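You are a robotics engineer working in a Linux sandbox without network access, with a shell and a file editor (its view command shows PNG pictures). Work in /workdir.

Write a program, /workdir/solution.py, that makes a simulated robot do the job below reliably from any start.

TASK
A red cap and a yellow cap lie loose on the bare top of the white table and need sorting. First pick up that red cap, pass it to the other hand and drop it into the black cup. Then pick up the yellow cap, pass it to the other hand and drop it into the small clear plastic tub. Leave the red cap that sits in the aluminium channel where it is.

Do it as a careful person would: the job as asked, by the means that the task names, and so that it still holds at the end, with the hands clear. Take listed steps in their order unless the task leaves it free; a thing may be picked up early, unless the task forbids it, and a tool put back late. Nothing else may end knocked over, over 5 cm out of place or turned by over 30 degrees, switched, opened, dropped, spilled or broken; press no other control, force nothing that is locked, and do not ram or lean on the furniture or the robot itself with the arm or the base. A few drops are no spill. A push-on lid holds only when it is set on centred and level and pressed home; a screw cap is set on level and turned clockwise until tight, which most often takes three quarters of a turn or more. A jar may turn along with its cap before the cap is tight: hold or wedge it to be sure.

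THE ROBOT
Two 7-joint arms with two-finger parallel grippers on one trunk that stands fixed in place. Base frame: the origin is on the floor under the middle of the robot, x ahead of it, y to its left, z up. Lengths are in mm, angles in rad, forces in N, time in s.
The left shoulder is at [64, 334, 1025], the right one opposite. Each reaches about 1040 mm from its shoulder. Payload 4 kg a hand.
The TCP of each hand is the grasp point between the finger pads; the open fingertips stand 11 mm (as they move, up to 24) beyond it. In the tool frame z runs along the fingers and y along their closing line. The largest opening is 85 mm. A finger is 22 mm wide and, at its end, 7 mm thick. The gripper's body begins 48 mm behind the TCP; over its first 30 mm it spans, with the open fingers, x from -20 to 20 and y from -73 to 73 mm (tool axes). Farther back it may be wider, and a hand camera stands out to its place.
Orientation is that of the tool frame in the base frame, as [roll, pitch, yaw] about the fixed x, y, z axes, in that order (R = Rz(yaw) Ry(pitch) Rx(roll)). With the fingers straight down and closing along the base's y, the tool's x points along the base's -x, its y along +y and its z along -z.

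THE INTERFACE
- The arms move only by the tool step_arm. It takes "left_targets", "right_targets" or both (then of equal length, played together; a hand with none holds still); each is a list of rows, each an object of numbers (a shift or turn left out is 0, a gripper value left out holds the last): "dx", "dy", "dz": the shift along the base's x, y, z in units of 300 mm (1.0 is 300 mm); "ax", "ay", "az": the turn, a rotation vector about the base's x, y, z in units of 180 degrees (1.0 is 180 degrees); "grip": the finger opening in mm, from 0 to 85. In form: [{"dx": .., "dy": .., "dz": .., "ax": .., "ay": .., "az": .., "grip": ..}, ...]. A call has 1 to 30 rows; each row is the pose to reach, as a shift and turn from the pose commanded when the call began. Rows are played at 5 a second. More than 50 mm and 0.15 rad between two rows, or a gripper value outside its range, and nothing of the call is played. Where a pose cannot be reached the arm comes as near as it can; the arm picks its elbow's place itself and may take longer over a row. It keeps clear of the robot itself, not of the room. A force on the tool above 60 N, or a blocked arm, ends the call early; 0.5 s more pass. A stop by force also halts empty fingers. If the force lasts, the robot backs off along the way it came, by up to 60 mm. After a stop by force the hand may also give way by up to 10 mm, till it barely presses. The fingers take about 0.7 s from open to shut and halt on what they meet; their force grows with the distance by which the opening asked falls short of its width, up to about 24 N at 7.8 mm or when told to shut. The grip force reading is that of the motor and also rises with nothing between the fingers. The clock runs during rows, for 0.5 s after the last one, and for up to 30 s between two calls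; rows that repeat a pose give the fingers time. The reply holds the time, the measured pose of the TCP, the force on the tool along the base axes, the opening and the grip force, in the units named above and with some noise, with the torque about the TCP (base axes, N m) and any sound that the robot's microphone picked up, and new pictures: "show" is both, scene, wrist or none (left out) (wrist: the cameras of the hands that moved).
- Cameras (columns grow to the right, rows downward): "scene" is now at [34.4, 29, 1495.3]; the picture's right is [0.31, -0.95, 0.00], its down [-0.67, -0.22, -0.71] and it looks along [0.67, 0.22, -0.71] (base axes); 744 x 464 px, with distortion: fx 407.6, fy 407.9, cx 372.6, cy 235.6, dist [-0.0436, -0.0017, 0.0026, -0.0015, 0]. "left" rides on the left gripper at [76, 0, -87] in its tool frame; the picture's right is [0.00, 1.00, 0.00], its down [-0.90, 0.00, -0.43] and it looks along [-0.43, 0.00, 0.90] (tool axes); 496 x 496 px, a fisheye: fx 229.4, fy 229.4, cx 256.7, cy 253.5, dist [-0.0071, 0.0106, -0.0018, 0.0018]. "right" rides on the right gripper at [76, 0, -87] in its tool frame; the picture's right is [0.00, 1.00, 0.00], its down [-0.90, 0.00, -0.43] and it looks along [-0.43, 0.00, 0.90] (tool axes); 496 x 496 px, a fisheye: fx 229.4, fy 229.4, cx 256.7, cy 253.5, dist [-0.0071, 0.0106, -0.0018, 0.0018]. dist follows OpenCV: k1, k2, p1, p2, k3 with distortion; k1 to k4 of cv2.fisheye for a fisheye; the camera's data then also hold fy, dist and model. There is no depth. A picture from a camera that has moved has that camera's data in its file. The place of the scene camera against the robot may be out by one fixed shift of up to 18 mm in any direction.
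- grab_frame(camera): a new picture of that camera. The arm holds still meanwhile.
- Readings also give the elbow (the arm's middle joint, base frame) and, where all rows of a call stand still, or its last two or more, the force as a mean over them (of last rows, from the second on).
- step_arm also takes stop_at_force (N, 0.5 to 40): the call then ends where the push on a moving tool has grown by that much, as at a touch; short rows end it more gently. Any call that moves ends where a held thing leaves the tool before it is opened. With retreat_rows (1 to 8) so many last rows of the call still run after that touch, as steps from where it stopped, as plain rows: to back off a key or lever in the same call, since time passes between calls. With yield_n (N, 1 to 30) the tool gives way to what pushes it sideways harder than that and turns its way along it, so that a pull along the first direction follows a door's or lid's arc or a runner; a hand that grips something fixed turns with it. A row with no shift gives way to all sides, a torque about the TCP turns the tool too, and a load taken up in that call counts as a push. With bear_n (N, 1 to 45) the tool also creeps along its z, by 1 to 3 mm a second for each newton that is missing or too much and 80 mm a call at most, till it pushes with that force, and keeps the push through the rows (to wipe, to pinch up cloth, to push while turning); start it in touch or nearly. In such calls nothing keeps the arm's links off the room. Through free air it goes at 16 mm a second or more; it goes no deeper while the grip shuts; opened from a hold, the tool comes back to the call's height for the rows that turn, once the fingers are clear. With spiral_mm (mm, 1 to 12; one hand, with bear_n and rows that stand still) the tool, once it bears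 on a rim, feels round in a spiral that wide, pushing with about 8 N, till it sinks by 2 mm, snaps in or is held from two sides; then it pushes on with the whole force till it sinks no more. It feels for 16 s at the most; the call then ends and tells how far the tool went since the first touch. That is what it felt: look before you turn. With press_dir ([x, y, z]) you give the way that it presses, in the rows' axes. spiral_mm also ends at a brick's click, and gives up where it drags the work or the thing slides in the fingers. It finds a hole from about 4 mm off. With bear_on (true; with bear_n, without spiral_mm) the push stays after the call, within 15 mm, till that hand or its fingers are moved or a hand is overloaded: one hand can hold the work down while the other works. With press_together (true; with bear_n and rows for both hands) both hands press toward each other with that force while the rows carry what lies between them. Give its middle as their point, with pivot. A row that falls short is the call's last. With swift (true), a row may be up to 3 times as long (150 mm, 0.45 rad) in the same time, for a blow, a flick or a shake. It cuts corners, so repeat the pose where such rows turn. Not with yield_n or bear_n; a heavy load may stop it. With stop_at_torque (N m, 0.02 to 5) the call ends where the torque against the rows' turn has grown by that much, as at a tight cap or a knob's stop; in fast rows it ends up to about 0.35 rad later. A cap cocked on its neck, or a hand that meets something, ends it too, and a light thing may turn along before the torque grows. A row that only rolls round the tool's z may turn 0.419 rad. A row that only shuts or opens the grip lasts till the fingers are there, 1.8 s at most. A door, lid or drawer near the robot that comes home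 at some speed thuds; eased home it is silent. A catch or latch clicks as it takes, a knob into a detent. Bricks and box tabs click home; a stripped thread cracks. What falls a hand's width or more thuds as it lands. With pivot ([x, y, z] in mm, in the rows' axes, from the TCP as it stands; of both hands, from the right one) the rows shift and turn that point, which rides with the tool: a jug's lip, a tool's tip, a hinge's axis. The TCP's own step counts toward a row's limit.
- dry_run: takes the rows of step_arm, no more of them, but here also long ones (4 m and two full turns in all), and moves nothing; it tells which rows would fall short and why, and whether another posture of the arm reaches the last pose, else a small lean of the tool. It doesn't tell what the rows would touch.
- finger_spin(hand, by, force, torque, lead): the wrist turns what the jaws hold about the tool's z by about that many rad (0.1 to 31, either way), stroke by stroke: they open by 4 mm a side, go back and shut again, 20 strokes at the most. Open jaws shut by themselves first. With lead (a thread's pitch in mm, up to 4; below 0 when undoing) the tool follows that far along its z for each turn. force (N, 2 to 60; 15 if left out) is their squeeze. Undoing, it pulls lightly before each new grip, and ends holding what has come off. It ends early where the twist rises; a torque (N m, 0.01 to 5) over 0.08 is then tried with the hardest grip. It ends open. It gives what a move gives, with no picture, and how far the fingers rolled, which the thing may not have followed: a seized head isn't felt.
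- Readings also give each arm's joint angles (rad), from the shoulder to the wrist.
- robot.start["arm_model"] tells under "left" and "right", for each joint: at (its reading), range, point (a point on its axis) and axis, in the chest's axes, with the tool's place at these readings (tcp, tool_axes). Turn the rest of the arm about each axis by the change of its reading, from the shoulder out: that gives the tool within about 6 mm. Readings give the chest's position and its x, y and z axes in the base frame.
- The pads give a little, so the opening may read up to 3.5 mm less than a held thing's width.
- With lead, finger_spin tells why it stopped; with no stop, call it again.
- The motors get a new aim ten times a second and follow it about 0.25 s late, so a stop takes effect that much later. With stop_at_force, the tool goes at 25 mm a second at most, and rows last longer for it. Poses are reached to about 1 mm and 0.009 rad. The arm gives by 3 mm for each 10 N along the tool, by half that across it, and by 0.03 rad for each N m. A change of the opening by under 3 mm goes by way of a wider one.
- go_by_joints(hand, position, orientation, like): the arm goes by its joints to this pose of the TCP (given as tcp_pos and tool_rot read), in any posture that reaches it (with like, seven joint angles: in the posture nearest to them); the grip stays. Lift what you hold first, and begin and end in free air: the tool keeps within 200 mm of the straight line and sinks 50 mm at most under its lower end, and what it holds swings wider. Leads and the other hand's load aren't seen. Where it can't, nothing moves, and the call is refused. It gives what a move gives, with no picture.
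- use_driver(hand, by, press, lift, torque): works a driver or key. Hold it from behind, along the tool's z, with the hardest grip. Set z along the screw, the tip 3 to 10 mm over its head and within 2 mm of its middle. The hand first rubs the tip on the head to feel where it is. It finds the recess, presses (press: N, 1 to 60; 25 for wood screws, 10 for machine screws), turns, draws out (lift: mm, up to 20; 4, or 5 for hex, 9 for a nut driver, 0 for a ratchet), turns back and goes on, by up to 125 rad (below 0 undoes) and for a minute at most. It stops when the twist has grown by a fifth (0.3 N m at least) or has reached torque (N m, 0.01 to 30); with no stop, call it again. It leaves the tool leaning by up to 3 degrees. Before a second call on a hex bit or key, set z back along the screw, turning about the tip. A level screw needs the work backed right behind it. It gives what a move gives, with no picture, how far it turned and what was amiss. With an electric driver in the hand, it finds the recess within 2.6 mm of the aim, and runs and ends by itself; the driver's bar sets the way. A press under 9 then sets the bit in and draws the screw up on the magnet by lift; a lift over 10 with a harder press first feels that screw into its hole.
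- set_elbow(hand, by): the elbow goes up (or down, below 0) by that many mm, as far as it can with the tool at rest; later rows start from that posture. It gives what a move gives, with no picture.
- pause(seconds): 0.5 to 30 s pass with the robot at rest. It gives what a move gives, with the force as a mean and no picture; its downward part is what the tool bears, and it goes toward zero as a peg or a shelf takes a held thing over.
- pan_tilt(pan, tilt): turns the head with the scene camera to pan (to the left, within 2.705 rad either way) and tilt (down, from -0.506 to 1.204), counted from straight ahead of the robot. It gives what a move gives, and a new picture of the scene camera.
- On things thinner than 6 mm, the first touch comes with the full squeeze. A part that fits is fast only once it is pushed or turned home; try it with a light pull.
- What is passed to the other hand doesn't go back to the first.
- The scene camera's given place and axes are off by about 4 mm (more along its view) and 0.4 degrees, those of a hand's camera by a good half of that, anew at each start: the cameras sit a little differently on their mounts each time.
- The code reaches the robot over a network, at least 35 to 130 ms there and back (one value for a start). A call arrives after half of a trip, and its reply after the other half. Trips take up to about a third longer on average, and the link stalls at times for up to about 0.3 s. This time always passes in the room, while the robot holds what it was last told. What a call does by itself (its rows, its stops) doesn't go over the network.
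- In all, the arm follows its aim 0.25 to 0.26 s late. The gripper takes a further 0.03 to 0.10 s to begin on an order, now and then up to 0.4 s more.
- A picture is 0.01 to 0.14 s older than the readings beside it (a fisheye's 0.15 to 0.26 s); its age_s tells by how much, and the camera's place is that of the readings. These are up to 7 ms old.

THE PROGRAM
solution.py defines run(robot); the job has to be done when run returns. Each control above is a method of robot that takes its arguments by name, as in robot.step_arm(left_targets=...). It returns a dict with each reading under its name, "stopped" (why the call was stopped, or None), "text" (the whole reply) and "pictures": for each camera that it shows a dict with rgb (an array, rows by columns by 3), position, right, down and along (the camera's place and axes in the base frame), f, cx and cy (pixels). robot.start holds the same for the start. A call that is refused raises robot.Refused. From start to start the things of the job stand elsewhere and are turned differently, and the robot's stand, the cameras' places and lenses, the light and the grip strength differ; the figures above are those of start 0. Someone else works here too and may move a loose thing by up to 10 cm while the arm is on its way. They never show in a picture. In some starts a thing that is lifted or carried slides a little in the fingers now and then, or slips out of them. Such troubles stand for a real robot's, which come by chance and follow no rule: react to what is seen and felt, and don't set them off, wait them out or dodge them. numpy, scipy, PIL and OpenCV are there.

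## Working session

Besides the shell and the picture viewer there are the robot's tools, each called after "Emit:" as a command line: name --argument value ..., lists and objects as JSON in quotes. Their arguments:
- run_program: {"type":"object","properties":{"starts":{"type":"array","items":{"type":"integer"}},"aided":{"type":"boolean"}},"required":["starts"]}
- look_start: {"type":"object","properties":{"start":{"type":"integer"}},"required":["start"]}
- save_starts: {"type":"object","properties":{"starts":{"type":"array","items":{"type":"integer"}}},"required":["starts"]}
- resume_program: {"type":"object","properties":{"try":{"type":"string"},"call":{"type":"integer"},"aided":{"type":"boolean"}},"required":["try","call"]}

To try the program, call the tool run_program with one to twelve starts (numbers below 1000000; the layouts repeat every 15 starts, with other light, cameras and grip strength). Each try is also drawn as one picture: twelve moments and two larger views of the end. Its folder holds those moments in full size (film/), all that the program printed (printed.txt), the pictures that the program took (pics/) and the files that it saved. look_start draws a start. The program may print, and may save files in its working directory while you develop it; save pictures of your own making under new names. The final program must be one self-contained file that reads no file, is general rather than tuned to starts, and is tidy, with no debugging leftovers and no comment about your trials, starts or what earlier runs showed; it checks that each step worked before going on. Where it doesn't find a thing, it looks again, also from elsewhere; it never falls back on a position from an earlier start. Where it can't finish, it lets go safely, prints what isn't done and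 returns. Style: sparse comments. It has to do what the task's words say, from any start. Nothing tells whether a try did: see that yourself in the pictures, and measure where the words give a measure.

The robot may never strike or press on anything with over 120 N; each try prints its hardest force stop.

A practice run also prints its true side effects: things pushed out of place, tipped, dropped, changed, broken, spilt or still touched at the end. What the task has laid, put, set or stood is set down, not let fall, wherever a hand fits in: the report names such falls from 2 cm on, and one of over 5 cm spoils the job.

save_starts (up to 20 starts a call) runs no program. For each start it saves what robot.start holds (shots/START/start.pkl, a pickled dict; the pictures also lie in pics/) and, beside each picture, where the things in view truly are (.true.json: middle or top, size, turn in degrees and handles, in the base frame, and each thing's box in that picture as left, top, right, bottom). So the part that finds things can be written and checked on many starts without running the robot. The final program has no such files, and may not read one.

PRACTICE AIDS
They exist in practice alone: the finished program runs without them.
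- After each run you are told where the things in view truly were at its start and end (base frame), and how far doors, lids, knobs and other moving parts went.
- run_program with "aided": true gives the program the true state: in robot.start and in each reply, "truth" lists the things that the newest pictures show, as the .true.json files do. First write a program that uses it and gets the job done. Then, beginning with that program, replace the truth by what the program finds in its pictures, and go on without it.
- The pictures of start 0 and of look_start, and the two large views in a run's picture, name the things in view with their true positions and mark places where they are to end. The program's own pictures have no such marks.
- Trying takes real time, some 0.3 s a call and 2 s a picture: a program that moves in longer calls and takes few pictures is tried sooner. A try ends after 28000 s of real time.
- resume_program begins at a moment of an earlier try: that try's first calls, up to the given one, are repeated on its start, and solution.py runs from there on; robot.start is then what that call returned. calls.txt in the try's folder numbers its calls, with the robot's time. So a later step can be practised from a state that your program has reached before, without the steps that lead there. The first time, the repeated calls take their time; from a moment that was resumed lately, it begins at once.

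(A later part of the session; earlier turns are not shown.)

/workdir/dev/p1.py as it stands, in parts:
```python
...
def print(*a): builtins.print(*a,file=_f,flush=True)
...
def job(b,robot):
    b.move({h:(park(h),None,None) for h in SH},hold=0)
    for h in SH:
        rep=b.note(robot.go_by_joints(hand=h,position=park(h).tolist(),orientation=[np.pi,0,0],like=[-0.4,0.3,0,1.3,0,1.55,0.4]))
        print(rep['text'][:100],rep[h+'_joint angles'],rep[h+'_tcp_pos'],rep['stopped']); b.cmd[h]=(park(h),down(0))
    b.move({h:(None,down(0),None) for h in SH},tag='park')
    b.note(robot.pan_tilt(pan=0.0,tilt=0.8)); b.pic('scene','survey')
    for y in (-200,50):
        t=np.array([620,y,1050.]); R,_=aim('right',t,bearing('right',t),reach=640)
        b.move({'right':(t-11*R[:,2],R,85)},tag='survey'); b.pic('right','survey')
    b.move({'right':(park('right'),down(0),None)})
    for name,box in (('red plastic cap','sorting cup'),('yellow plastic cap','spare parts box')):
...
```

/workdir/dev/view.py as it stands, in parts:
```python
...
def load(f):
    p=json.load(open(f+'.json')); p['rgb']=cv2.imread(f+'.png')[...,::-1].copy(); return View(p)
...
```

View /tmp/a.png

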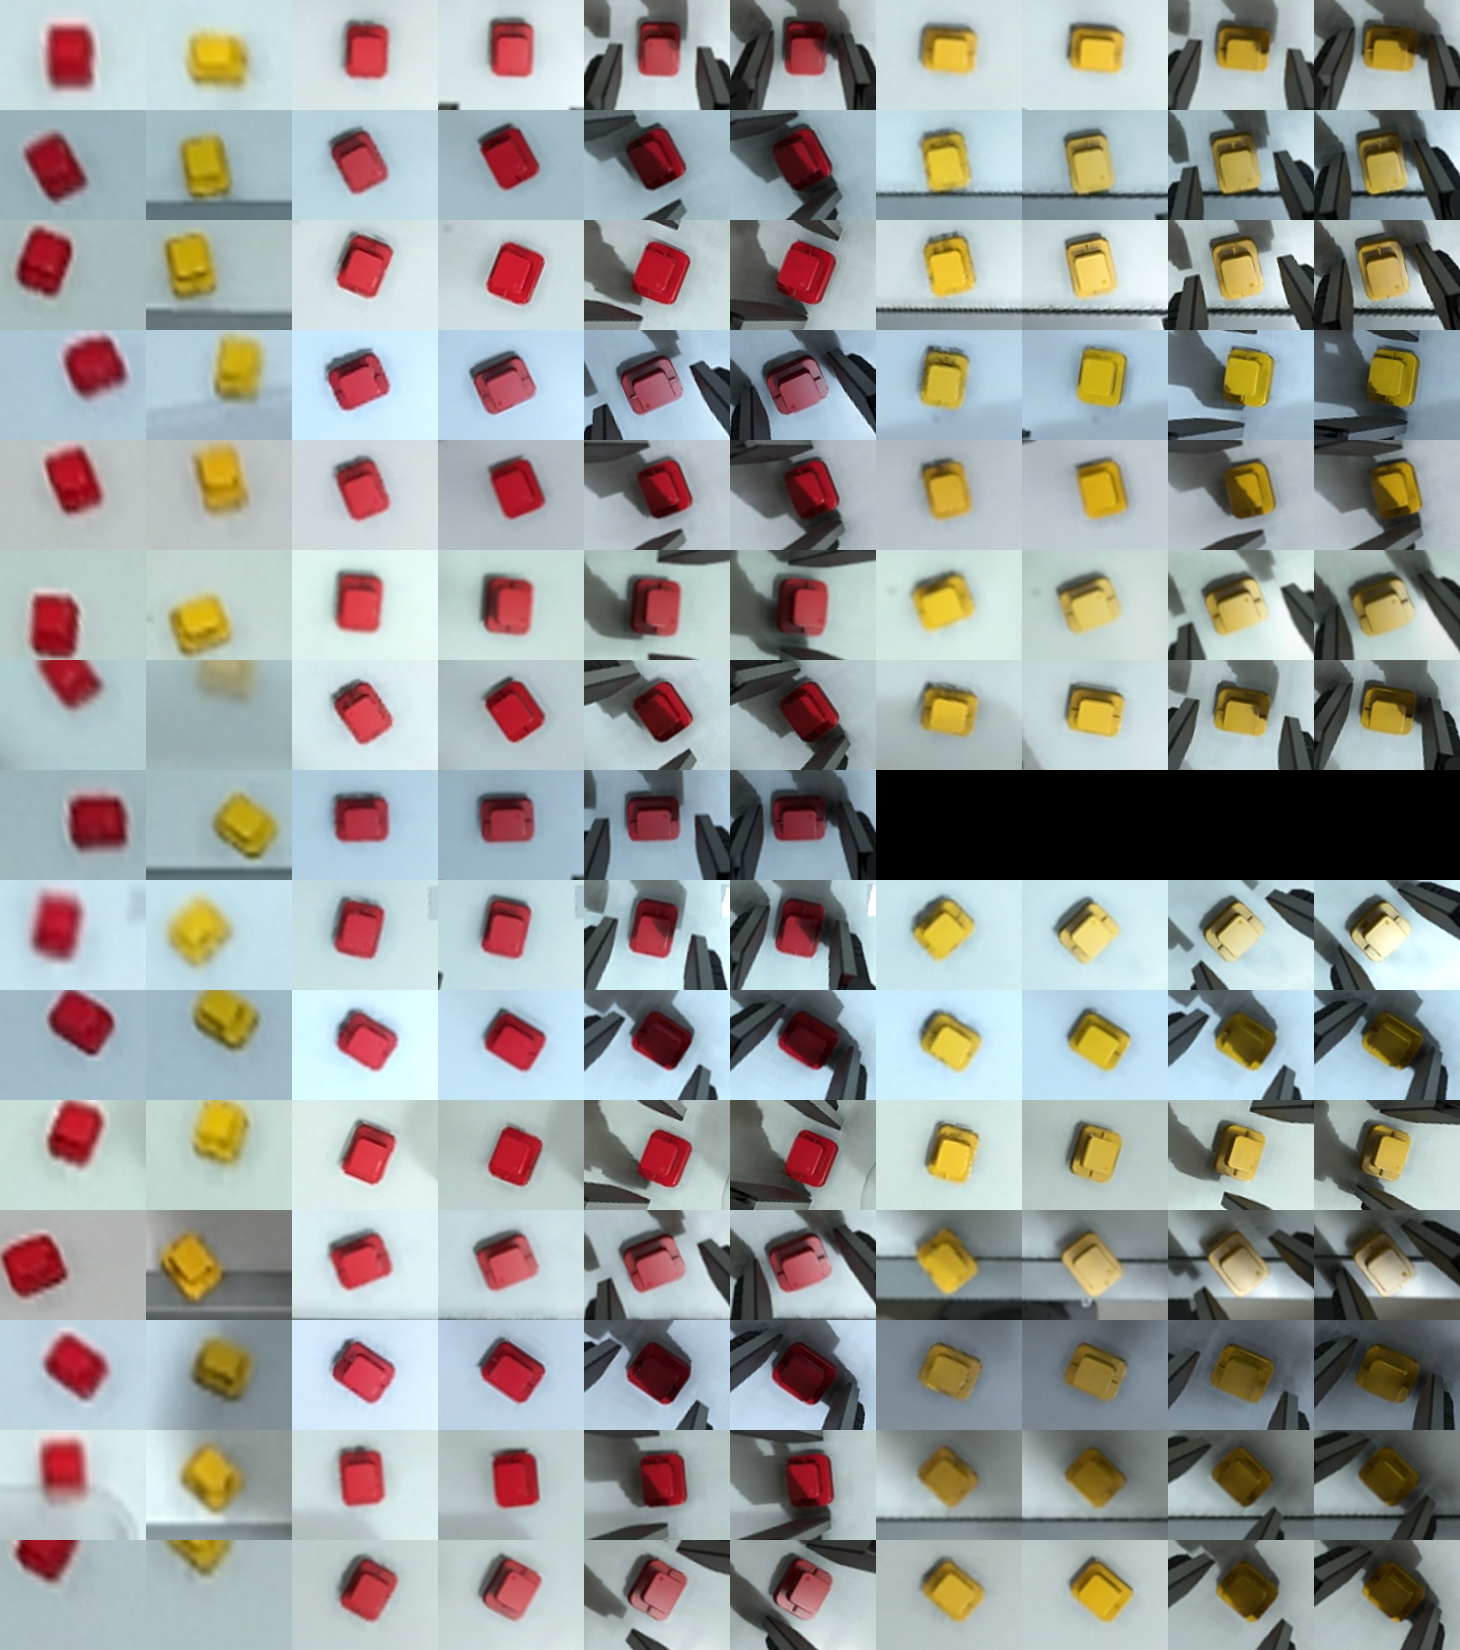

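```bash
cd /workdir; cat > dev/part1.py <<'E'
"""Pick up each loose cap, pass it to the other hand and drop it into its container.

Lengths are in mm and angles in degrees, in the robot's base frame.
"""
from collections import namedtuple

import cv2
import numpy as np
from scipy import fft
from scipy.spatial.transform import Rotation

TABLE = 850.0
RIM = {"cup": TABLE + 64, "tub": TABLE + 60}
CAP = (15.0, 12.0, 4.0)  # half length, half width, corner radius
TUB = (79.0, 43.0, 24.0)
CHANNEL = (80.0, 17.0, 2.0)
CUP_RADIUS = 32.0
FLANGE = 5.0
AREA = (430.0, 1100.0, -520.0, 750.0)
HUE = {"red": (-0.6, 0.3), "yellow": (0.42, 1.25)}
UP = np.array([0.0, 0.0, 1.0])

Thing = namedtuple("Thing", "xy yaw score")


def unit(degrees):
    angle = np.radians(degrees)
    return np.stack([np.cos(angle), np.sin(angle)], -1)


def wrap(degrees, period=360):
    return (degrees + period / 2) % period - period / 2


def gap(a, b):
    return float(np.linalg.norm(np.subtract(a, b)))


def at_height(xy, z):
    xy = np.asarray(xy, float)
    return np.concatenate([xy, np.full(xy.shape[:-1] + (1,), z)], -1)


def turned(xy, yaw):
    return np.asarray(xy) @ unit(np.array([yaw, yaw + 90]))


def outline(shape, count=24):
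    """Points, normal angles and weights along a rounded rectangle."""
    a, b, radius = shape
    angles = (np.arange(4 * count) + 0.5) * 90 / count
    parts = [(np.sign(unit(angles)) * [a - radius, b - radius] + radius * unit(angles), angles, 0.45)]
    line = np.linspace(-1, 1, 2 * count)[:, None]
    for sign in (1, -1):
        parts.append(([sign * a, 0] + line * [0, b - radius], np.zeros(len(line)), 0.125))
        parts.append(([0, sign * b] + line * [a - radius, 0], np.full(len(line), 90), 0.15))
    return (np.vstack([p for p, _, _ in parts]), np.hstack([n for _, n, _ in parts]),
            np.hstack([np.full(len(p), w / len(p)) for p, _, w in parts]))


class View:
    """A white-balanced picture with its camera's geometry."""

    def __init__(self, picture):
        self.position = np.array(picture["position"], float)
        self.axes = np.array([picture[k] for k in ("right", "down", "along")], float)
        self.focal = np.array([picture["f"], picture.get("fy", picture["f"])])
        self.centre = np.array([picture["cx"], picture["cy"]])
        self.dist = np.array(picture["dist"], float)
        self.fisheye = picture["model"] == "fisheye"
        rgb = cv2.GaussianBlur(picture["rgb"].astype(np.float32), (0, 0), 0.6)
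        grey = rgb.mean(2)
        low, high = np.percentile(grey, (78, 95))
        white = np.median(rgb[(grey >= low) & (grey <= high)], 0)
        rgb *= 200 / np.maximum(white, 1)
        red, green, blue = cv2.split(rgb)
        self.grey = rgb.mean(2)
        self.tint = (red - blue) / (np.maximum(red, blue) + 20)
        self.hue = (green - blue) / np.maximum(red - blue, 1)

    def project(self, points):
        x, y, z = np.moveaxis((points - self.position) @ self.axes.T, -1, 0)
        k = self.dist
        if self.fisheye:
            radius = np.hypot(x, y) + 1e-9
            angle = np.arctan2(radius, z)
            scale = angle * np.polyval([*k[::-1], 1], angle ** 2) / radius
            u, v = x * scale, y * scale
        else:
            z = np.maximum(z, 0.6 * np.hypot(x, y) + 1e-9)
            x, y = x / z, y / z
            r2 = x * x + y * y
            scale = np.polyval([k[4], k[1], k[0], 1], r2)
            u = x * scale + 2 * k[2] * x * y + k[3] * (r2 + 2 * x * x)
            v = y * scale + 2 * k[3] * x * y + k[2] * (r2 + 2 * y * y)
        return np.stack([u, v], -1) * self.focal + self.centre

    def cast(self, pixels, origin, normal=UP):
        """Where the rays through these pixels meet a plane; None if any misses it."""
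        matrix = np.vstack([np.c_[np.diag(self.focal), self.centre], UP])
        model = cv2.fisheye if self.fisheye else cv2
        flat = model.undistortPoints(np.asarray(pixels, float).reshape(-1, 1, 2), matrix, self.dist)
        rays = at_height(flat[:, 0], 1.0) @ self.axes
        depth = (origin - self.position) @ normal / (rays @ normal + 1e-12)
        return self.position + rays * depth[:, None] if depth.min() > 0 else None

    def sample(self, layer, points):
        pixels = self.project(points).astype(np.float32)
        flat = pixels.reshape(-1, pixels.shape[-2], 2)
        return cv2.remap(layer, flat, None, cv2.INTER_LINEAR).reshape(pixels.shape[:-1])

    def coloured(self, colour, level):
        low, high = HUE[colour]
        return ((self.tint > level) & (self.hue > low) & (self.hue < high)).astype(np.uint8)


def cap_shapes(view, colour, origin, axes):
    """Blobs shaped like a cap in the plane of the first two axes, best fit first."""
    normals, yaws = np.arange(0, 360, 10), np.arange(180)
    a, b, radius = CAP
    extent = np.abs(unit(normals - yaws[:, None])) @ [a - radius, b - radius] + radius
    basis = np.c_[unit(normals), np.ones(len(normals))]
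    eye = (view.position - origin) @ axes
    fits = []
    for level in (0.5, 0.36, 0.25, 0.17, 0.11):
        contours, _ = cv2.findContours(view.coloured(colour, level), cv2.RETR_LIST, cv2.CHAIN_APPROX_SIMPLE)
        for contour in contours:
            hull = cv2.convexHull(contour)
            area = cv2.contourArea(hull)
            if not 25 < area < 6000 or cv2.contourArea(contour) < 0.55 * area:
                continue
            points = view.cast(hull, origin, axes[:, 2])
            if points is None:
                continue
            flat = (points - origin) @ axes[:, :2]
            slant = (flat.mean(0) - eye[:2]) / eye[2]
            measured = (flat @ unit(normals).T).max(0) - np.abs(unit(normals) @ slant) * FLANGE / 2
            excess = (measured - extent).T
            fit = np.linalg.lstsq(basis, excess, rcond=None)[0]
            misfit = np.std(excess - basis @ fit, axis=0) + 0.4 * np.abs(fit[2] + 0.4)
            best = misfit.argmin()
            if misfit[best] < 3.5:
                fits.append(Thing(fit[:2, best], float(yaws[best]), -misfit[best]))
    distinct = []
    for fit in sorted(fits, key=lambda f: -f.score):
        if all(gap(fit.xy, other.xy) > 18 for other in distinct):
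            distinct.append(fit)
    return distinct


def find_caps(view, colour):
    """Caps of this colour that have table around them."""
    caps = []
    for cap in cap_shapes(view, colour, (TABLE + FLANGE / 2) * UP, np.eye(3)):
        if not (AREA[0] < cap.xy[0] < AREA[1] and AREA[2] < cap.xy[1] < AREA[3]):
            continue
        ring = at_height(cap.xy + 30 * unit(np.arange(0, 360, 10)), TABLE)
        bare = (view.sample(view.grey, ring) > 45) & (np.abs(view.sample(view.tint, ring)) < 0.16)
        if bare.mean() > 0.3:
            caps.append(cap)
    return caps


def channel_round(view, cap):
    """How much a short dark bar runs out from both sides of this cap."""
    yaws = np.arange(0, 360, 6)

    def brightness(along, across):
        spots = np.array([(u, v) for u in along for v in across], float)
        points = cap.xy + np.array([turned(spots, yaw) for yaw in yaws])
        return np.log(view.sample(view.grey, at_height(points, TABLE + 3)).mean(1) + 10)

    near = (24, 29, 34, 39)
    bar = brightness(near, (-8, -4, 0, 4, 8))
    around = np.min([brightness(near, (33, 37)), brightness(near, (-33, -37)),
                     brightness((94, 100), (-5, 0, 5))], 0)
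    contrast = (around - bar).reshape(2, -1).min(0)
    return Thing(cap.xy, float(yaws[contrast.argmax()]), float(contrast.max()))


def find_ledge(view, xy):
    """The x at which the raised strip along the table's front edge begins, if it is near xy."""
    xs = xy[0] + np.arange(-50.0, 25.0)
    ys = xy[1] + np.r_[-70:-24:2.0, 24:70:2.0]
    grid = np.stack(np.meshgrid(xs, ys, indexing="ij"), -1)
    shade = np.log(view.sample(view.grey, at_height(grid, TABLE + 1)) + 10)
    step = np.percentile(shade[3:] - shade[:-3], 35, axis=1)
    rows = np.flatnonzero(step > 0.1)
    return float(xs[rows[-1]] + 1) if len(rows) else None


def find_cup(view):
    """The best match of a dark upright cylinder against the table."""
    normals = unit(np.arange(0, 360, 10))
    shrink = (view.position[2] - RIM["cup"]) / (view.position[2] - TABLE)
    shade = np.log(view.grey + 25)

    def scores(centres, margin):
        feet = view.position[:2] + (centres - view.position[:2]) * shrink
        top = centres[:, None] + CUP_RADIUS * normals
        foot = feet[:, None] + CUP_RADIUS * shrink * normals
        edge = np.where((((foot - top) * normals).sum(-1) > 0)[..., None], foot, top)
        outer, inner = (view.sample(shade, at_height(edge + s * normals, RIM["cup"])) for s in (margin, -margin))
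        return np.clip((outer - inner) / 0.7, -1, 1).mean(1)

    def grid(xs, ys):
        return np.stack(np.meshgrid(xs, ys), -1).reshape(-1, 2)

    centres = grid(np.arange(AREA[0], AREA[1], 5), np.arange(AREA[2], AREA[3], 5))
    inside = at_height(centres[:, None] + 20 * normals[::6], RIM["cup"])
    shades = np.vstack([view.sample(view.grey, part) for part in np.array_split(inside, 4)])
    centres = centres[(np.median(shades, 1) < 55) & (shades.min(1) > 0)][:30000]
    if not len(centres):
        return Thing(np.zeros(2), 0.0, 0.0)
    coarse = scores(centres, 6)
    centres = centres[coarse.argmax()] + grid(np.arange(-9, 9.1, 0.5), np.arange(-9, 9.1, 0.5))
    fine = sum(scores(centres, margin) for margin in (1.2, 2.5, 4)) / 3
    return Thing(centres[fine.argmax()], 0.0, float(coarse.max()))


def find_tub(view, near=None):
    """The best match of the tub's rim among the picture's faint colourless edges."""
    step = 2.0
    half = np.array([175, 250] if near is None else [80, 80])
    middle = np.array([700.0, 0.0]) if near is None else near
    xs, ys = (c + step * np.arange(-h, h) for c, h in zip(middle, half))
    points = at_height(np.stack(np.meshgrid(xs, ys, indexing="ij"), -1), RIM["tub"])
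    grey = view.sample(view.grey, points)
    usable = (grey > 48) & (np.abs(view.sample(view.tint, points)) < 0.2)
    usable = cv2.erode(usable.astype(np.uint8), np.ones((7, 7)))

    def blur(layer, mm):
        return cv2.GaussianBlur(layer, (0, 0), mm / step)

    detail = np.log(grey + 10)
    detail -= blur(detail, 2.5)
    gx, gy = (cv2.Sobel(detail, cv2.CV_32F, *order) / (8 * step) for order in ((0, 1), (1, 0)))
    energy = blur(gx * gx + gy * gy, 1.5)
    direction = blur(gx * gx - gy * gy, 1.5) + 2j * blur(gx * gy, 1.5)
    spectrum = fft.fft2(1.5 * usable * direction / (energy + 0.5 * blur(energy, 4) + 1e-6))
    rim, normals, weights = outline(TUB)
    best, border = Thing(middle, 0.0, -1.0), 45
    for yaw in range(0, 180, 4):
        template = np.zeros(grey.shape, np.complex64)
        cells = np.rint(turned(rim, yaw) / step).astype(int)
        np.add.at(template, tuple(cells.T), weights * np.exp(2j * np.radians(normals + yaw)))
        match = fft.ifft2(spectrum * fft.fft2(template).conj()).real[border:-border, border:-border]
        i, j = np.unravel_index(match.argmax(), match.shape)
        if match[i, j] > best.score:
            best = Thing(np.array([xs[i + border], ys[j + border]]), float(yaw), float(match[i, j]))
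    return best
E
cat > dev/ev.py <<'E'
import sys,pickle,glob,time;sys.path.append('/workdir/dev')
from part1 import *
import part1
def log(run):
    L=pickle.load(open(f'{run}/log.pkl','rb'))
    for e in L:
        p=dict(e['pic']); p['rgb']=cv2.imdecode(p['png'],1); e['p']=p; e['run']=run
    return L
def entries(pat='runs/00[567]_*'):
    for r in sorted(glob.glob(pat)):
        yield from log(r)
E
cat > /tmp/t.py <<'E'
import sys;sys.path.append('/workdir/dev')
from ev import *
np.set_printoptions(precision=2,suppress=True,linewidth=170)
res={};ch={}
for e in entries():
    tg=e['tag'].split()
    for col in ('red','yellow'):
        if (tg[0] in('hover','pre0','pre','at') and tg[1]==col) or (tg[0]=='survey' and e['cam']=='scene'):
            v=View(e['p']);t=e['truth'][col+' plastic cap'];c=np.array(t['centre'][:2])
            caps=find_caps(v,col)
            good=[k for k in caps if gap(k.xy,c)<35]
            for k in caps:
                if col=='red': ch.setdefault((tg[0],gap(k.xy,c)<35),[]).append(round(channel_round(v,k).score,2))
                elif gap(k.xy,c)>=35: print('false',e['run'],e['tag'],k)
            if not good: print('missed',e['run'],e['tag'],col); continue
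            k=good[0]; R=Rotation.from_euler('xyz',e['st']['left_tool_rot']).as_matrix()
            d=at_height(k.xy-c,0)@R
            res.setdefault((tg[0],col),[]).append((d[0],d[1],wrap(k.yaw-t['yaw'],180),k.score))
            if tg[0] in('hover','pre0'):
                l=find_ledge(v,k.xy)
                if l: print('ledge',e['run'],e['tag'],round(l-k.xy[0]+c[0],1),c)
for k,a in res.items():
    a=np.array(a);print(k,'mean',a.mean(0),'sd',a.std(0),'max',abs(a).max(0))
for k,a in ch.items(): print(k,sorted(a))
E
time python3 /tmp/t.py
```

```text
false runs/005_start1 hover yellow plastic cap Thing(xy=array([811.94, 501.2 ]), yaw=94.0, score=np.float64(-3.375843090960256))
false runs/006_start0 survey Thing(xy=array([1094.52,   50.1 ]), yaw=55.0, score=np.float64(-1.8558082890319878))
ledge runs/006_start0 hover yellow plastic cap 499.0 [515. 161.]
ledge runs/006_start0 pre0 yellow plastic cap 500.0 [515. 161.]
false runs/006_start0 at yellow plastic cap Thing(xy=array([447.89, 169.54]), yaw=4.0, score=np.float64(-3.136352465925048))
ledge runs/006_start2 hover yellow plastic cap 499.0 [521.  80.]
ledge runs/006_start2 pre0 yellow plastic cap 499.0 [521.  80.]
false runs/006_start4 hover yellow plastic cap Thing(xy=array([817.45, 513.63]), yaw=90.0, score=np.float64(-1.1617292946208588))
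false runs/006_start6 hover yellow plastic cap Thing(xy=array([769.79, 516.85]), yaw=92.0, score=np.float64(-2.550745216574437))
false runs/007_start10 hover yellow plastic cap Thing(xy=array([765.51, 458.73]), yaw=90.0, score=np.float64(-3.080993914494788))
false runs/007_start12 hover yellow plastic cap Thing(xy=array([761.08, 505.77]), yaw=91.0, score=np.float64(-3.1009579685334527))
false runs/007_start12 pre0 yellow plastic cap Thing(xy=array([464.86, 189.47]), yaw=85.0, score=np.float64(-2.7722835938604398))
false runs/007_start13 survey Thing(xy=array([1095.15,   76.58]), yaw=26.0, score=np.float64(-3.266267245467894))
false runs/007_start13 survey Thing(xy=array([1083.71,  710.93]), yaw=95.0, score=np.float64(-3.3444598665872176))
ledge runs/007_start13 hover red plastic cap 499.0 [530. 325.]
ledge runs/007_start13 pre0 red plastic cap 499.0 [530. 325.]
ledge runs/007_start13 hover yellow plastic cap 500.0 [496.   5.]
ledge runs/007_start13 pre0 yellow plastic cap 500.0 [496.   5.]
ledge runs/007_start8 hover yellow plastic cap 500.0 [521. -17.]
ledge runs/007_start8 pre0 yellow plastic cap 500.0 [521. -17.]
false runs/007_start9 survey Thing(xy=array([784.35, 245.08]), yaw=53.0, score=np.float64(-0.9433611654760256))
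missed runs/007_start9 survey yellow
false runs/007_start9 hover yellow plastic cap Thing(xy=array([769.98, 511.11]), yaw=86.0, score=np.float64(-3.074155230493765))
false runs/007_start9 pre0 yellow plastic cap Thing(xy=array([770.19, 510.88]), yaw=89.0, score=np.float64(-2.1274603933686436))
false runs/007_start9 pre0 yellow plastic cap Thing(xy=array([959.2 , 721.36]), yaw=155.0, score=np.float64(-2.7664925841850776))
('survey', 'red') mean [ 9.82 -4.99 -0.53 -0.81] sd [9.12 9.67 5.57 0.17] max [29.56 23.45 18.    1.14]
('survey', 'yellow') mean [ 7.58 -2.4   1.36 -0.76] sd [8.8  8.89 3.15 0.14] max [27.44 16.25  7.    0.91]
('hover', 'red') mean [ 1.12 -1.36  0.   -0.37] sd [0.86 1.9  0.97 0.04] max [3.25 3.88 2.   0.46]
('pre0', 'red') mean [ 1.13 -1.11  0.27 -0.4 ] sd [0.82 1.74 0.77 0.08] max [3.22 3.62 2.   0.55]
('pre', 'red') mean [ 0.99 -0.94  0.27 -0.45] sd [1.3  1.74 1.18 0.14] max [3.2  3.62 3.   0.69]
('at', 'red') mean [ 0.95 -0.75  0.33 -0.57] sd [1.49 1.79 1.74 0.18] max [3.13 3.46 4.   0.96]
('hover', 'yellow') mean [ 0.91 -1.28  0.21 -0.39] sd [1.17 1.85 0.94 0.04] max [3.17 3.49 2.   0.44]
('pre0', 'yellow') mean [ 1.28 -1.13 -0.14 -0.39] sd [1.39 1.76 0.64 0.07] max [3.33 4.59 1.   0.51]
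('pre', 'yellow') mean [ 1.29 -0.97  0.14 -0.47] sd [1.36 1.72 0.99 0.14] max [3.51 4.29 2.   0.85]
('at', 'yellow') mean [ 1.27 -0.88 -0.14 -0.61] sd [1.44 1.76 1.12 0.22] max [3.39 4.29 2.   1.1 ]
('survey', True) [-0.01, -0.01, -0.01, -0.01, -0.01, -0.01, -0.01, -0.01, -0.01, -0.01, -0.0, -0.0, 0.0, 0.01, 0.01]
('survey', False) [0.99, 1.02, 1.03, 1.04, 1.05, 1.05, 1.06, 1.07, 1.07, 1.08, 1.1, 1.11, 1.14, 1.15, 1.21]
('hover', True) [-0.24, -0.15, -0.05, -0.02, -0.02, -0.02, -0.02, -0.02, -0.01, -0.01, -0.01, -0.01, -0.01, -0.01, -0.01]
('hover', False) [-1.62, -1.49, -1.44, -0.94, -0.8, -0.2, -0.09, 0.0, 0.22, 0.37, 0.41, 0.47, 0.54, 0.66, 0.69, 0.78]
('pre0', True) [-0.28, -0.16, -0.05, -0.04, -0.04, -0.04, -0.04, -0.03, -0.02, -0.02, -0.02, -0.02, -0.02, -0.01, -0.01]
('pre0', False) [-1.53, -0.13, 0.22, 0.29, 0.33, 0.34, 0.44, 0.52, 0.59, 0.61, 0.88]
('pre', True) [-0.41, -0.41, -0.37, -0.31, -0.3, -0.29, -0.28, -0.25, -0.25, -0.24, -0.2, -0.18, -0.04, -0.01, 0.26]
('pre', False) [-1.67, -1.04, -0.83, -0.25, -0.05, 0.0, -0.0, 0.27, 0.29, 0.66]
('at', True) [-0.29, -0.23, -0.19, -0.07, -0.04, 0.0, 0.12, 0.22, 0.24, 0.28, 0.34, 0.36, 0.37, 0.4, 0.5]
('at', False) [-0.31, -0.2, -0.01, 0.0, 0.0, 0.66]
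real	0m15.929s
user	0m12.491s
sys	0m3.512s
```

```bash
cd /workdir && ls dev runs && cat dev/part1.py
```

```text
dev:
base.py
e1.py
ev.py
mont.py
p1.py
part1.py
show.py
tub.py
view.py

runs:
002_start0
003_start1
004_start1
005_start1
006_start0
006_start2
006_start3
006_start4
006_start5
006_start6
006_start7
007_start10
007_start11
007_start12
007_start13
007_start14
007_start8
007_start9
"""Pick up each loose cap, pass it to the other hand and drop it into its container.

Lengths are in mm and angles in degrees, in the robot's base frame.
"""
from collections import namedtuple

import cv2
import numpy as np
from scipy import fft
from scipy.spatial.transform import Rotation

TABLE = 850.0
RIM = {"cup": TABLE + 64, "tub": TABLE + 60}
CAP = (15.0, 12.0, 4.0)  # half length, half width, corner radius
TUB = (79.0, 43.0, 24.0)
CHANNEL = (80.0, 17.0, 2.0)
CUP_RADIUS = 32.0
FLANGE = 5.0
AREA = (430.0, 1100.0, -520.0, 750.0)
HUE = {"red": (-0.6, 0.3), "yellow": (0.42, 1.25)}
UP = np.array([0.0, 0.0, 1.0])

Thing = namedtuple("Thing", "xy yaw score")


def unit(degrees):
    angle = np.radians(degrees)
    return np.stack([np.cos(angle), np.sin(angle)], -1)


def wrap(degrees, period=360):
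    return (degrees + period / 2) % period - period / 2


def gap(a, b):
    return float(np.linalg.norm(np.subtract(a, b)))


def at_height(xy, z):
    xy = np.asarray(xy, float)
    return np.concatenate([xy, np.full(xy.shape[:-1] + (1,), z)], -1)


def turned(xy, yaw):
    return np.asarray(xy) @ unit(np.array([yaw, yaw + 90]))


def outline(shape, count=24):
    """Points, normal angles and weights along a rounded rectangle."""
    a, b, radius = shape
    angles = (np.arange(4 * count) + 0.5) * 90 / count
    parts = [(np.sign(unit(angles)) * [a - radius, b - radius] + radius * unit(angles), angles, 0.45)]
    line = np.linspace(-1, 1, 2 * count)[:, None]
    for sign in (1, -1):
        parts.append(([sign * a, 0] + line * [0, b - radius], np.zeros(len(line)), 0.125))
        parts.append(([0, sign * b] + line * [a - radius, 0], np.full(len(line), 90), 0.15))
    return (np.vstack([p for p, _, _ in parts]), np.hstack([n for _, n, _ in parts]),
            np.hstack([np.full(len(p), w / len(p)) for p, _, w in parts]))


class View:
    """A white-balanced picture with its camera's geometry."""

    def __init__(self, picture):
        self.position = np.array(picture["position"], float)
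        self.axes = np.array([picture[k] for k in ("right", "down", "along")], float)
        self.focal = np.array([picture["f"], picture.get("fy", picture["f"])])
        self.centre = np.array([picture["cx"], picture["cy"]])
        self.dist = np.array(picture["dist"], float)
        self.fisheye = picture["model"] == "fisheye"
        rgb = cv2.GaussianBlur(picture["rgb"].astype(np.float32), (0, 0), 0.6)
        grey = rgb.mean(2)
        low, high = np.percentile(grey, (78, 95))
        white = np.median(rgb[(grey >= low) & (grey <= high)], 0)
        rgb *= 200 / np.maximum(white, 1)
        red, green, blue = cv2.split(rgb)
        self.grey = rgb.mean(2)
        self.tint = (red - blue) / (np.maximum(red, blue) + 20)
        self.hue = (green - blue) / np.maximum(red - blue, 1)

    def project(self, points):
        x, y, z = np.moveaxis((points - self.position) @ self.axes.T, -1, 0)
        k = self.dist
        if self.fisheye:
            radius = np.hypot(x, y) + 1e-9
            angle = np.arctan2(radius, z)
            scale = angle * np.polyval([*k[::-1], 1], angle ** 2) / radius
            u, v = x * scale, y * scale
        else:
            z = np.maximum(z, 0.6 * np.hypot(x, y) + 1e-9)
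            x, y = x / z, y / z
            r2 = x * x + y * y
            scale = np.polyval([k[4], k[1], k[0], 1], r2)
            u = x * scale + 2 * k[2] * x * y + k[3] * (r2 + 2 * x * x)
            v = y * scale + 2 * k[3] * x * y + k[2] * (r2 + 2 * y * y)
        return np.stack([u, v], -1) * self.focal + self.centre

    def cast(self, pixels, origin, normal=UP):
        """Where the rays through these pixels meet a plane; None if any misses it."""
        matrix = np.vstack([np.c_[np.diag(self.focal), self.centre], UP])
        model = cv2.fisheye if self.fisheye else cv2
        flat = model.undistortPoints(np.asarray(pixels, float).reshape(-1, 1, 2), matrix, self.dist)
        rays = at_height(flat[:, 0], 1.0) @ self.axes
        depth = (origin - self.position) @ normal / (rays @ normal + 1e-12)
        return self.position + rays * depth[:, None] if depth.min() > 0 else None

    def sample(self, layer, points):
        pixels = self.project(points).astype(np.float32)
        flat = pixels.reshape(-1, pixels.shape[-2], 2)
        return cv2.remap(layer, flat, None, cv2.INTER_LINEAR).reshape(pixels.shape[:-1])

    def coloured(self, colour, level):
        low, high = HUE[colour]
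        return ((self.tint > level) & (self.hue > low) & (self.hue < high)).astype(np.uint8)


def cap_shapes(view, colour, origin, axes):
    """Blobs shaped like a cap in the plane of the first two axes, best fit first."""
    normals, yaws = np.arange(0, 360, 10), np.arange(180)
    a, b, radius = CAP
    extent = np.abs(unit(normals - yaws[:, None])) @ [a - radius, b - radius] + radius
    basis = np.c_[unit(normals), np.ones(len(normals))]
    eye = (view.position - origin) @ axes
    fits = []
    for level in (0.5, 0.36, 0.25, 0.17, 0.11):
        contours, _ = cv2.findContours(view.coloured(colour, level), cv2.RETR_LIST, cv2.CHAIN_APPROX_SIMPLE)
        for contour in contours:
            hull = cv2.convexHull(contour)
            area = cv2.contourArea(hull)
            if not 25 < area < 6000 or cv2.contourArea(contour) < 0.55 * area:
                continue
            points = view.cast(hull, origin, axes[:, 2])
            if points is None:
                continue
            flat = (points - origin) @ axes[:, :2]
            slant = (flat.mean(0) - eye[:2]) / eye[2]
            measured = (flat @ unit(normals).T).max(0) - np.abs(unit(normals) @ slant) * FLANGE / 2
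            excess = (measured - extent).T
            fit = np.linalg.lstsq(basis, excess, rcond=None)[0]
            misfit = np.std(excess - basis @ fit, axis=0) + 0.4 * np.abs(fit[2] + 0.4)
            best = misfit.argmin()
            if misfit[best] < 3.5:
                fits.append(Thing(fit[:2, best], float(yaws[best]), -misfit[best]))
    distinct = []
    for fit in sorted(fits, key=lambda f: -f.score):
        if all(gap(fit.xy, other.xy) > 18 for other in distinct):
            distinct.append(fit)
    return distinct


def find_caps(view, colour):
    """Caps of this colour that have table around them."""
    caps = []
    for cap in cap_shapes(view, colour, (TABLE + FLANGE / 2) * UP, np.eye(3)):
        if not (AREA[0] < cap.xy[0] < AREA[1] and AREA[2] < cap.xy[1] < AREA[3]):
            continue
        ring = at_height(cap.xy + 30 * unit(np.arange(0, 360, 10)), TABLE)
        bare = (view.sample(view.grey, ring) > 45) & (np.abs(view.sample(view.tint, ring)) < 0.16)
        if bare.mean() > 0.3:
            caps.append(cap)
    return caps


def channel_round(view, cap):
    """How much a short dark bar runs out from both sides of this cap."""
    yaws = np.arange(0, 360, 6)

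    def brightness(along, across):
        spots = np.array([(u, v) for u in along for v in across], float)
        points = cap.xy + np.array([turned(spots, yaw) for yaw in yaws])
        return np.log(view.sample(view.grey, at_height(points, TABLE + 3)).mean(1) + 10)

    near = (24, 29, 34, 39)
    bar = brightness(near, (-8, -4, 0, 4, 8))
    around = np.min([brightness(near, (33, 37)), brightness(near, (-33, -37)),
                     brightness((94, 100), (-5, 0, 5))], 0)
    contrast = (around - bar).reshape(2, -1).min(0)
    return Thing(cap.xy, float(yaws[contrast.argmax()]), float(contrast.max()))


def find_ledge(view, xy):
    """The x at which the raised strip along the table's front edge begins, if it is near xy."""
    xs = xy[0] + np.arange(-50.0, 25.0)
    ys = xy[1] + np.r_[-70:-24:2.0, 24:70:2.0]
    grid = np.stack(np.meshgrid(xs, ys, indexing="ij"), -1)
    shade = np.log(view.sample(view.grey, at_height(grid, TABLE + 1)) + 10)
    step = np.percentile(shade[3:] - shade[:-3], 35, axis=1)
    rows = np.flatnonzero(step > 0.1)
    return float(xs[rows[-1]] + 1) if len(rows) else None


def find_cup(view):
    """The best match of a dark upright cylinder against the table."""
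    normals = unit(np.arange(0, 360, 10))
    shrink = (view.position[2] - RIM["cup"]) / (view.position[2] - TABLE)
    shade = np.log(view.grey + 25)

    def scores(centres, margin):
        feet = view.position[:2] + (centres - view.position[:2]) * shrink
        top = centres[:, None] + CUP_RADIUS * normals
        foot = feet[:, None] + CUP_RADIUS * shrink * normals
        edge = np.where((((foot - top) * normals).sum(-1) > 0)[..., None], foot, top)
        outer, inner = (view.sample(shade, at_height(edge + s * normals, RIM["cup"])) for s in (margin, -margin))
        return np.clip((outer - inner) / 0.7, -1, 1).mean(1)

    def grid(xs, ys):
        return np.stack(np.meshgrid(xs, ys), -1).reshape(-1, 2)

    centres = grid(np.arange(AREA[0], AREA[1], 5), np.arange(AREA[2], AREA[3], 5))
    inside = at_height(centres[:, None] + 20 * normals[::6], RIM["cup"])
    shades = np.vstack([view.sample(view.grey, part) for part in np.array_split(inside, 4)])
    centres = centres[(np.median(shades, 1) < 55) & (shades.min(1) > 0)][:30000]
    if not len(centres):
        return Thing(np.zeros(2), 0.0, 0.0)
    coarse = scores(centres, 6)
    centres = centres[coarse.argmax()] + grid(np.arange(-9, 9.1, 0.5), np.arange(-9, 9.1, 0.5))
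    fine = sum(scores(centres, margin) for margin in (1.2, 2.5, 4)) / 3
    return Thing(centres[fine.argmax()], 0.0, float(coarse.max()))


def find_tub(view, near=None):
    """The best match of the tub's rim among the picture's faint colourless edges."""
    step = 2.0
    half = np.array([175, 250] if near is None else [80, 80])
    middle = np.array([700.0, 0.0]) if near is None else near
    xs, ys = (c + step * np.arange(-h, h) for c, h in zip(middle, half))
    points = at_height(np.stack(np.meshgrid(xs, ys, indexing="ij"), -1), RIM["tub"])
    grey = view.sample(view.grey, points)
    usable = (grey > 48) & (np.abs(view.sample(view.tint, points)) < 0.2)
    usable = cv2.erode(usable.astype(np.uint8), np.ones((7, 7)))

    def blur(layer, mm):
        return cv2.GaussianBlur(layer, (0, 0), mm / step)

    detail = np.log(grey + 10)
    detail -= blur(detail, 2.5)
    gx, gy = (cv2.Sobel(detail, cv2.CV_32F, *order) / (8 * step) for order in ((0, 1), (1, 0)))
    energy = blur(gx * gx + gy * gy, 1.5)
    direction = blur(gx * gx - gy * gy, 1.5) + 2j * blur(gx * gy, 1.5)
    spectrum = fft.fft2(1.5 * usable * direction / (energy + 0.5 * blur(energy, 4) + 1e-6))
    rim, normals, weights = outline(TUB)
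    best, border = Thing(middle, 0.0, -1.0), 45
    for yaw in range(0, 180, 4):
        template = np.zeros(grey.shape, np.complex64)
        cells = np.rint(turned(rim, yaw) / step).astype(int)
        np.add.at(template, tuple(cells.T), weights * np.exp(2j * np.radians(normals + yaw)))
        match = fft.ifft2(spectrum * fft.fft2(template).conj()).real[border:-border, border:-border]
        i, j = np.unravel_index(match.argmax(), match.shape)
        if match[i, j] > best.score:
            best = Thing(np.array([xs[i + border], ys[j + border]]), float(yaw), float(match[i, j]))
    return best
```

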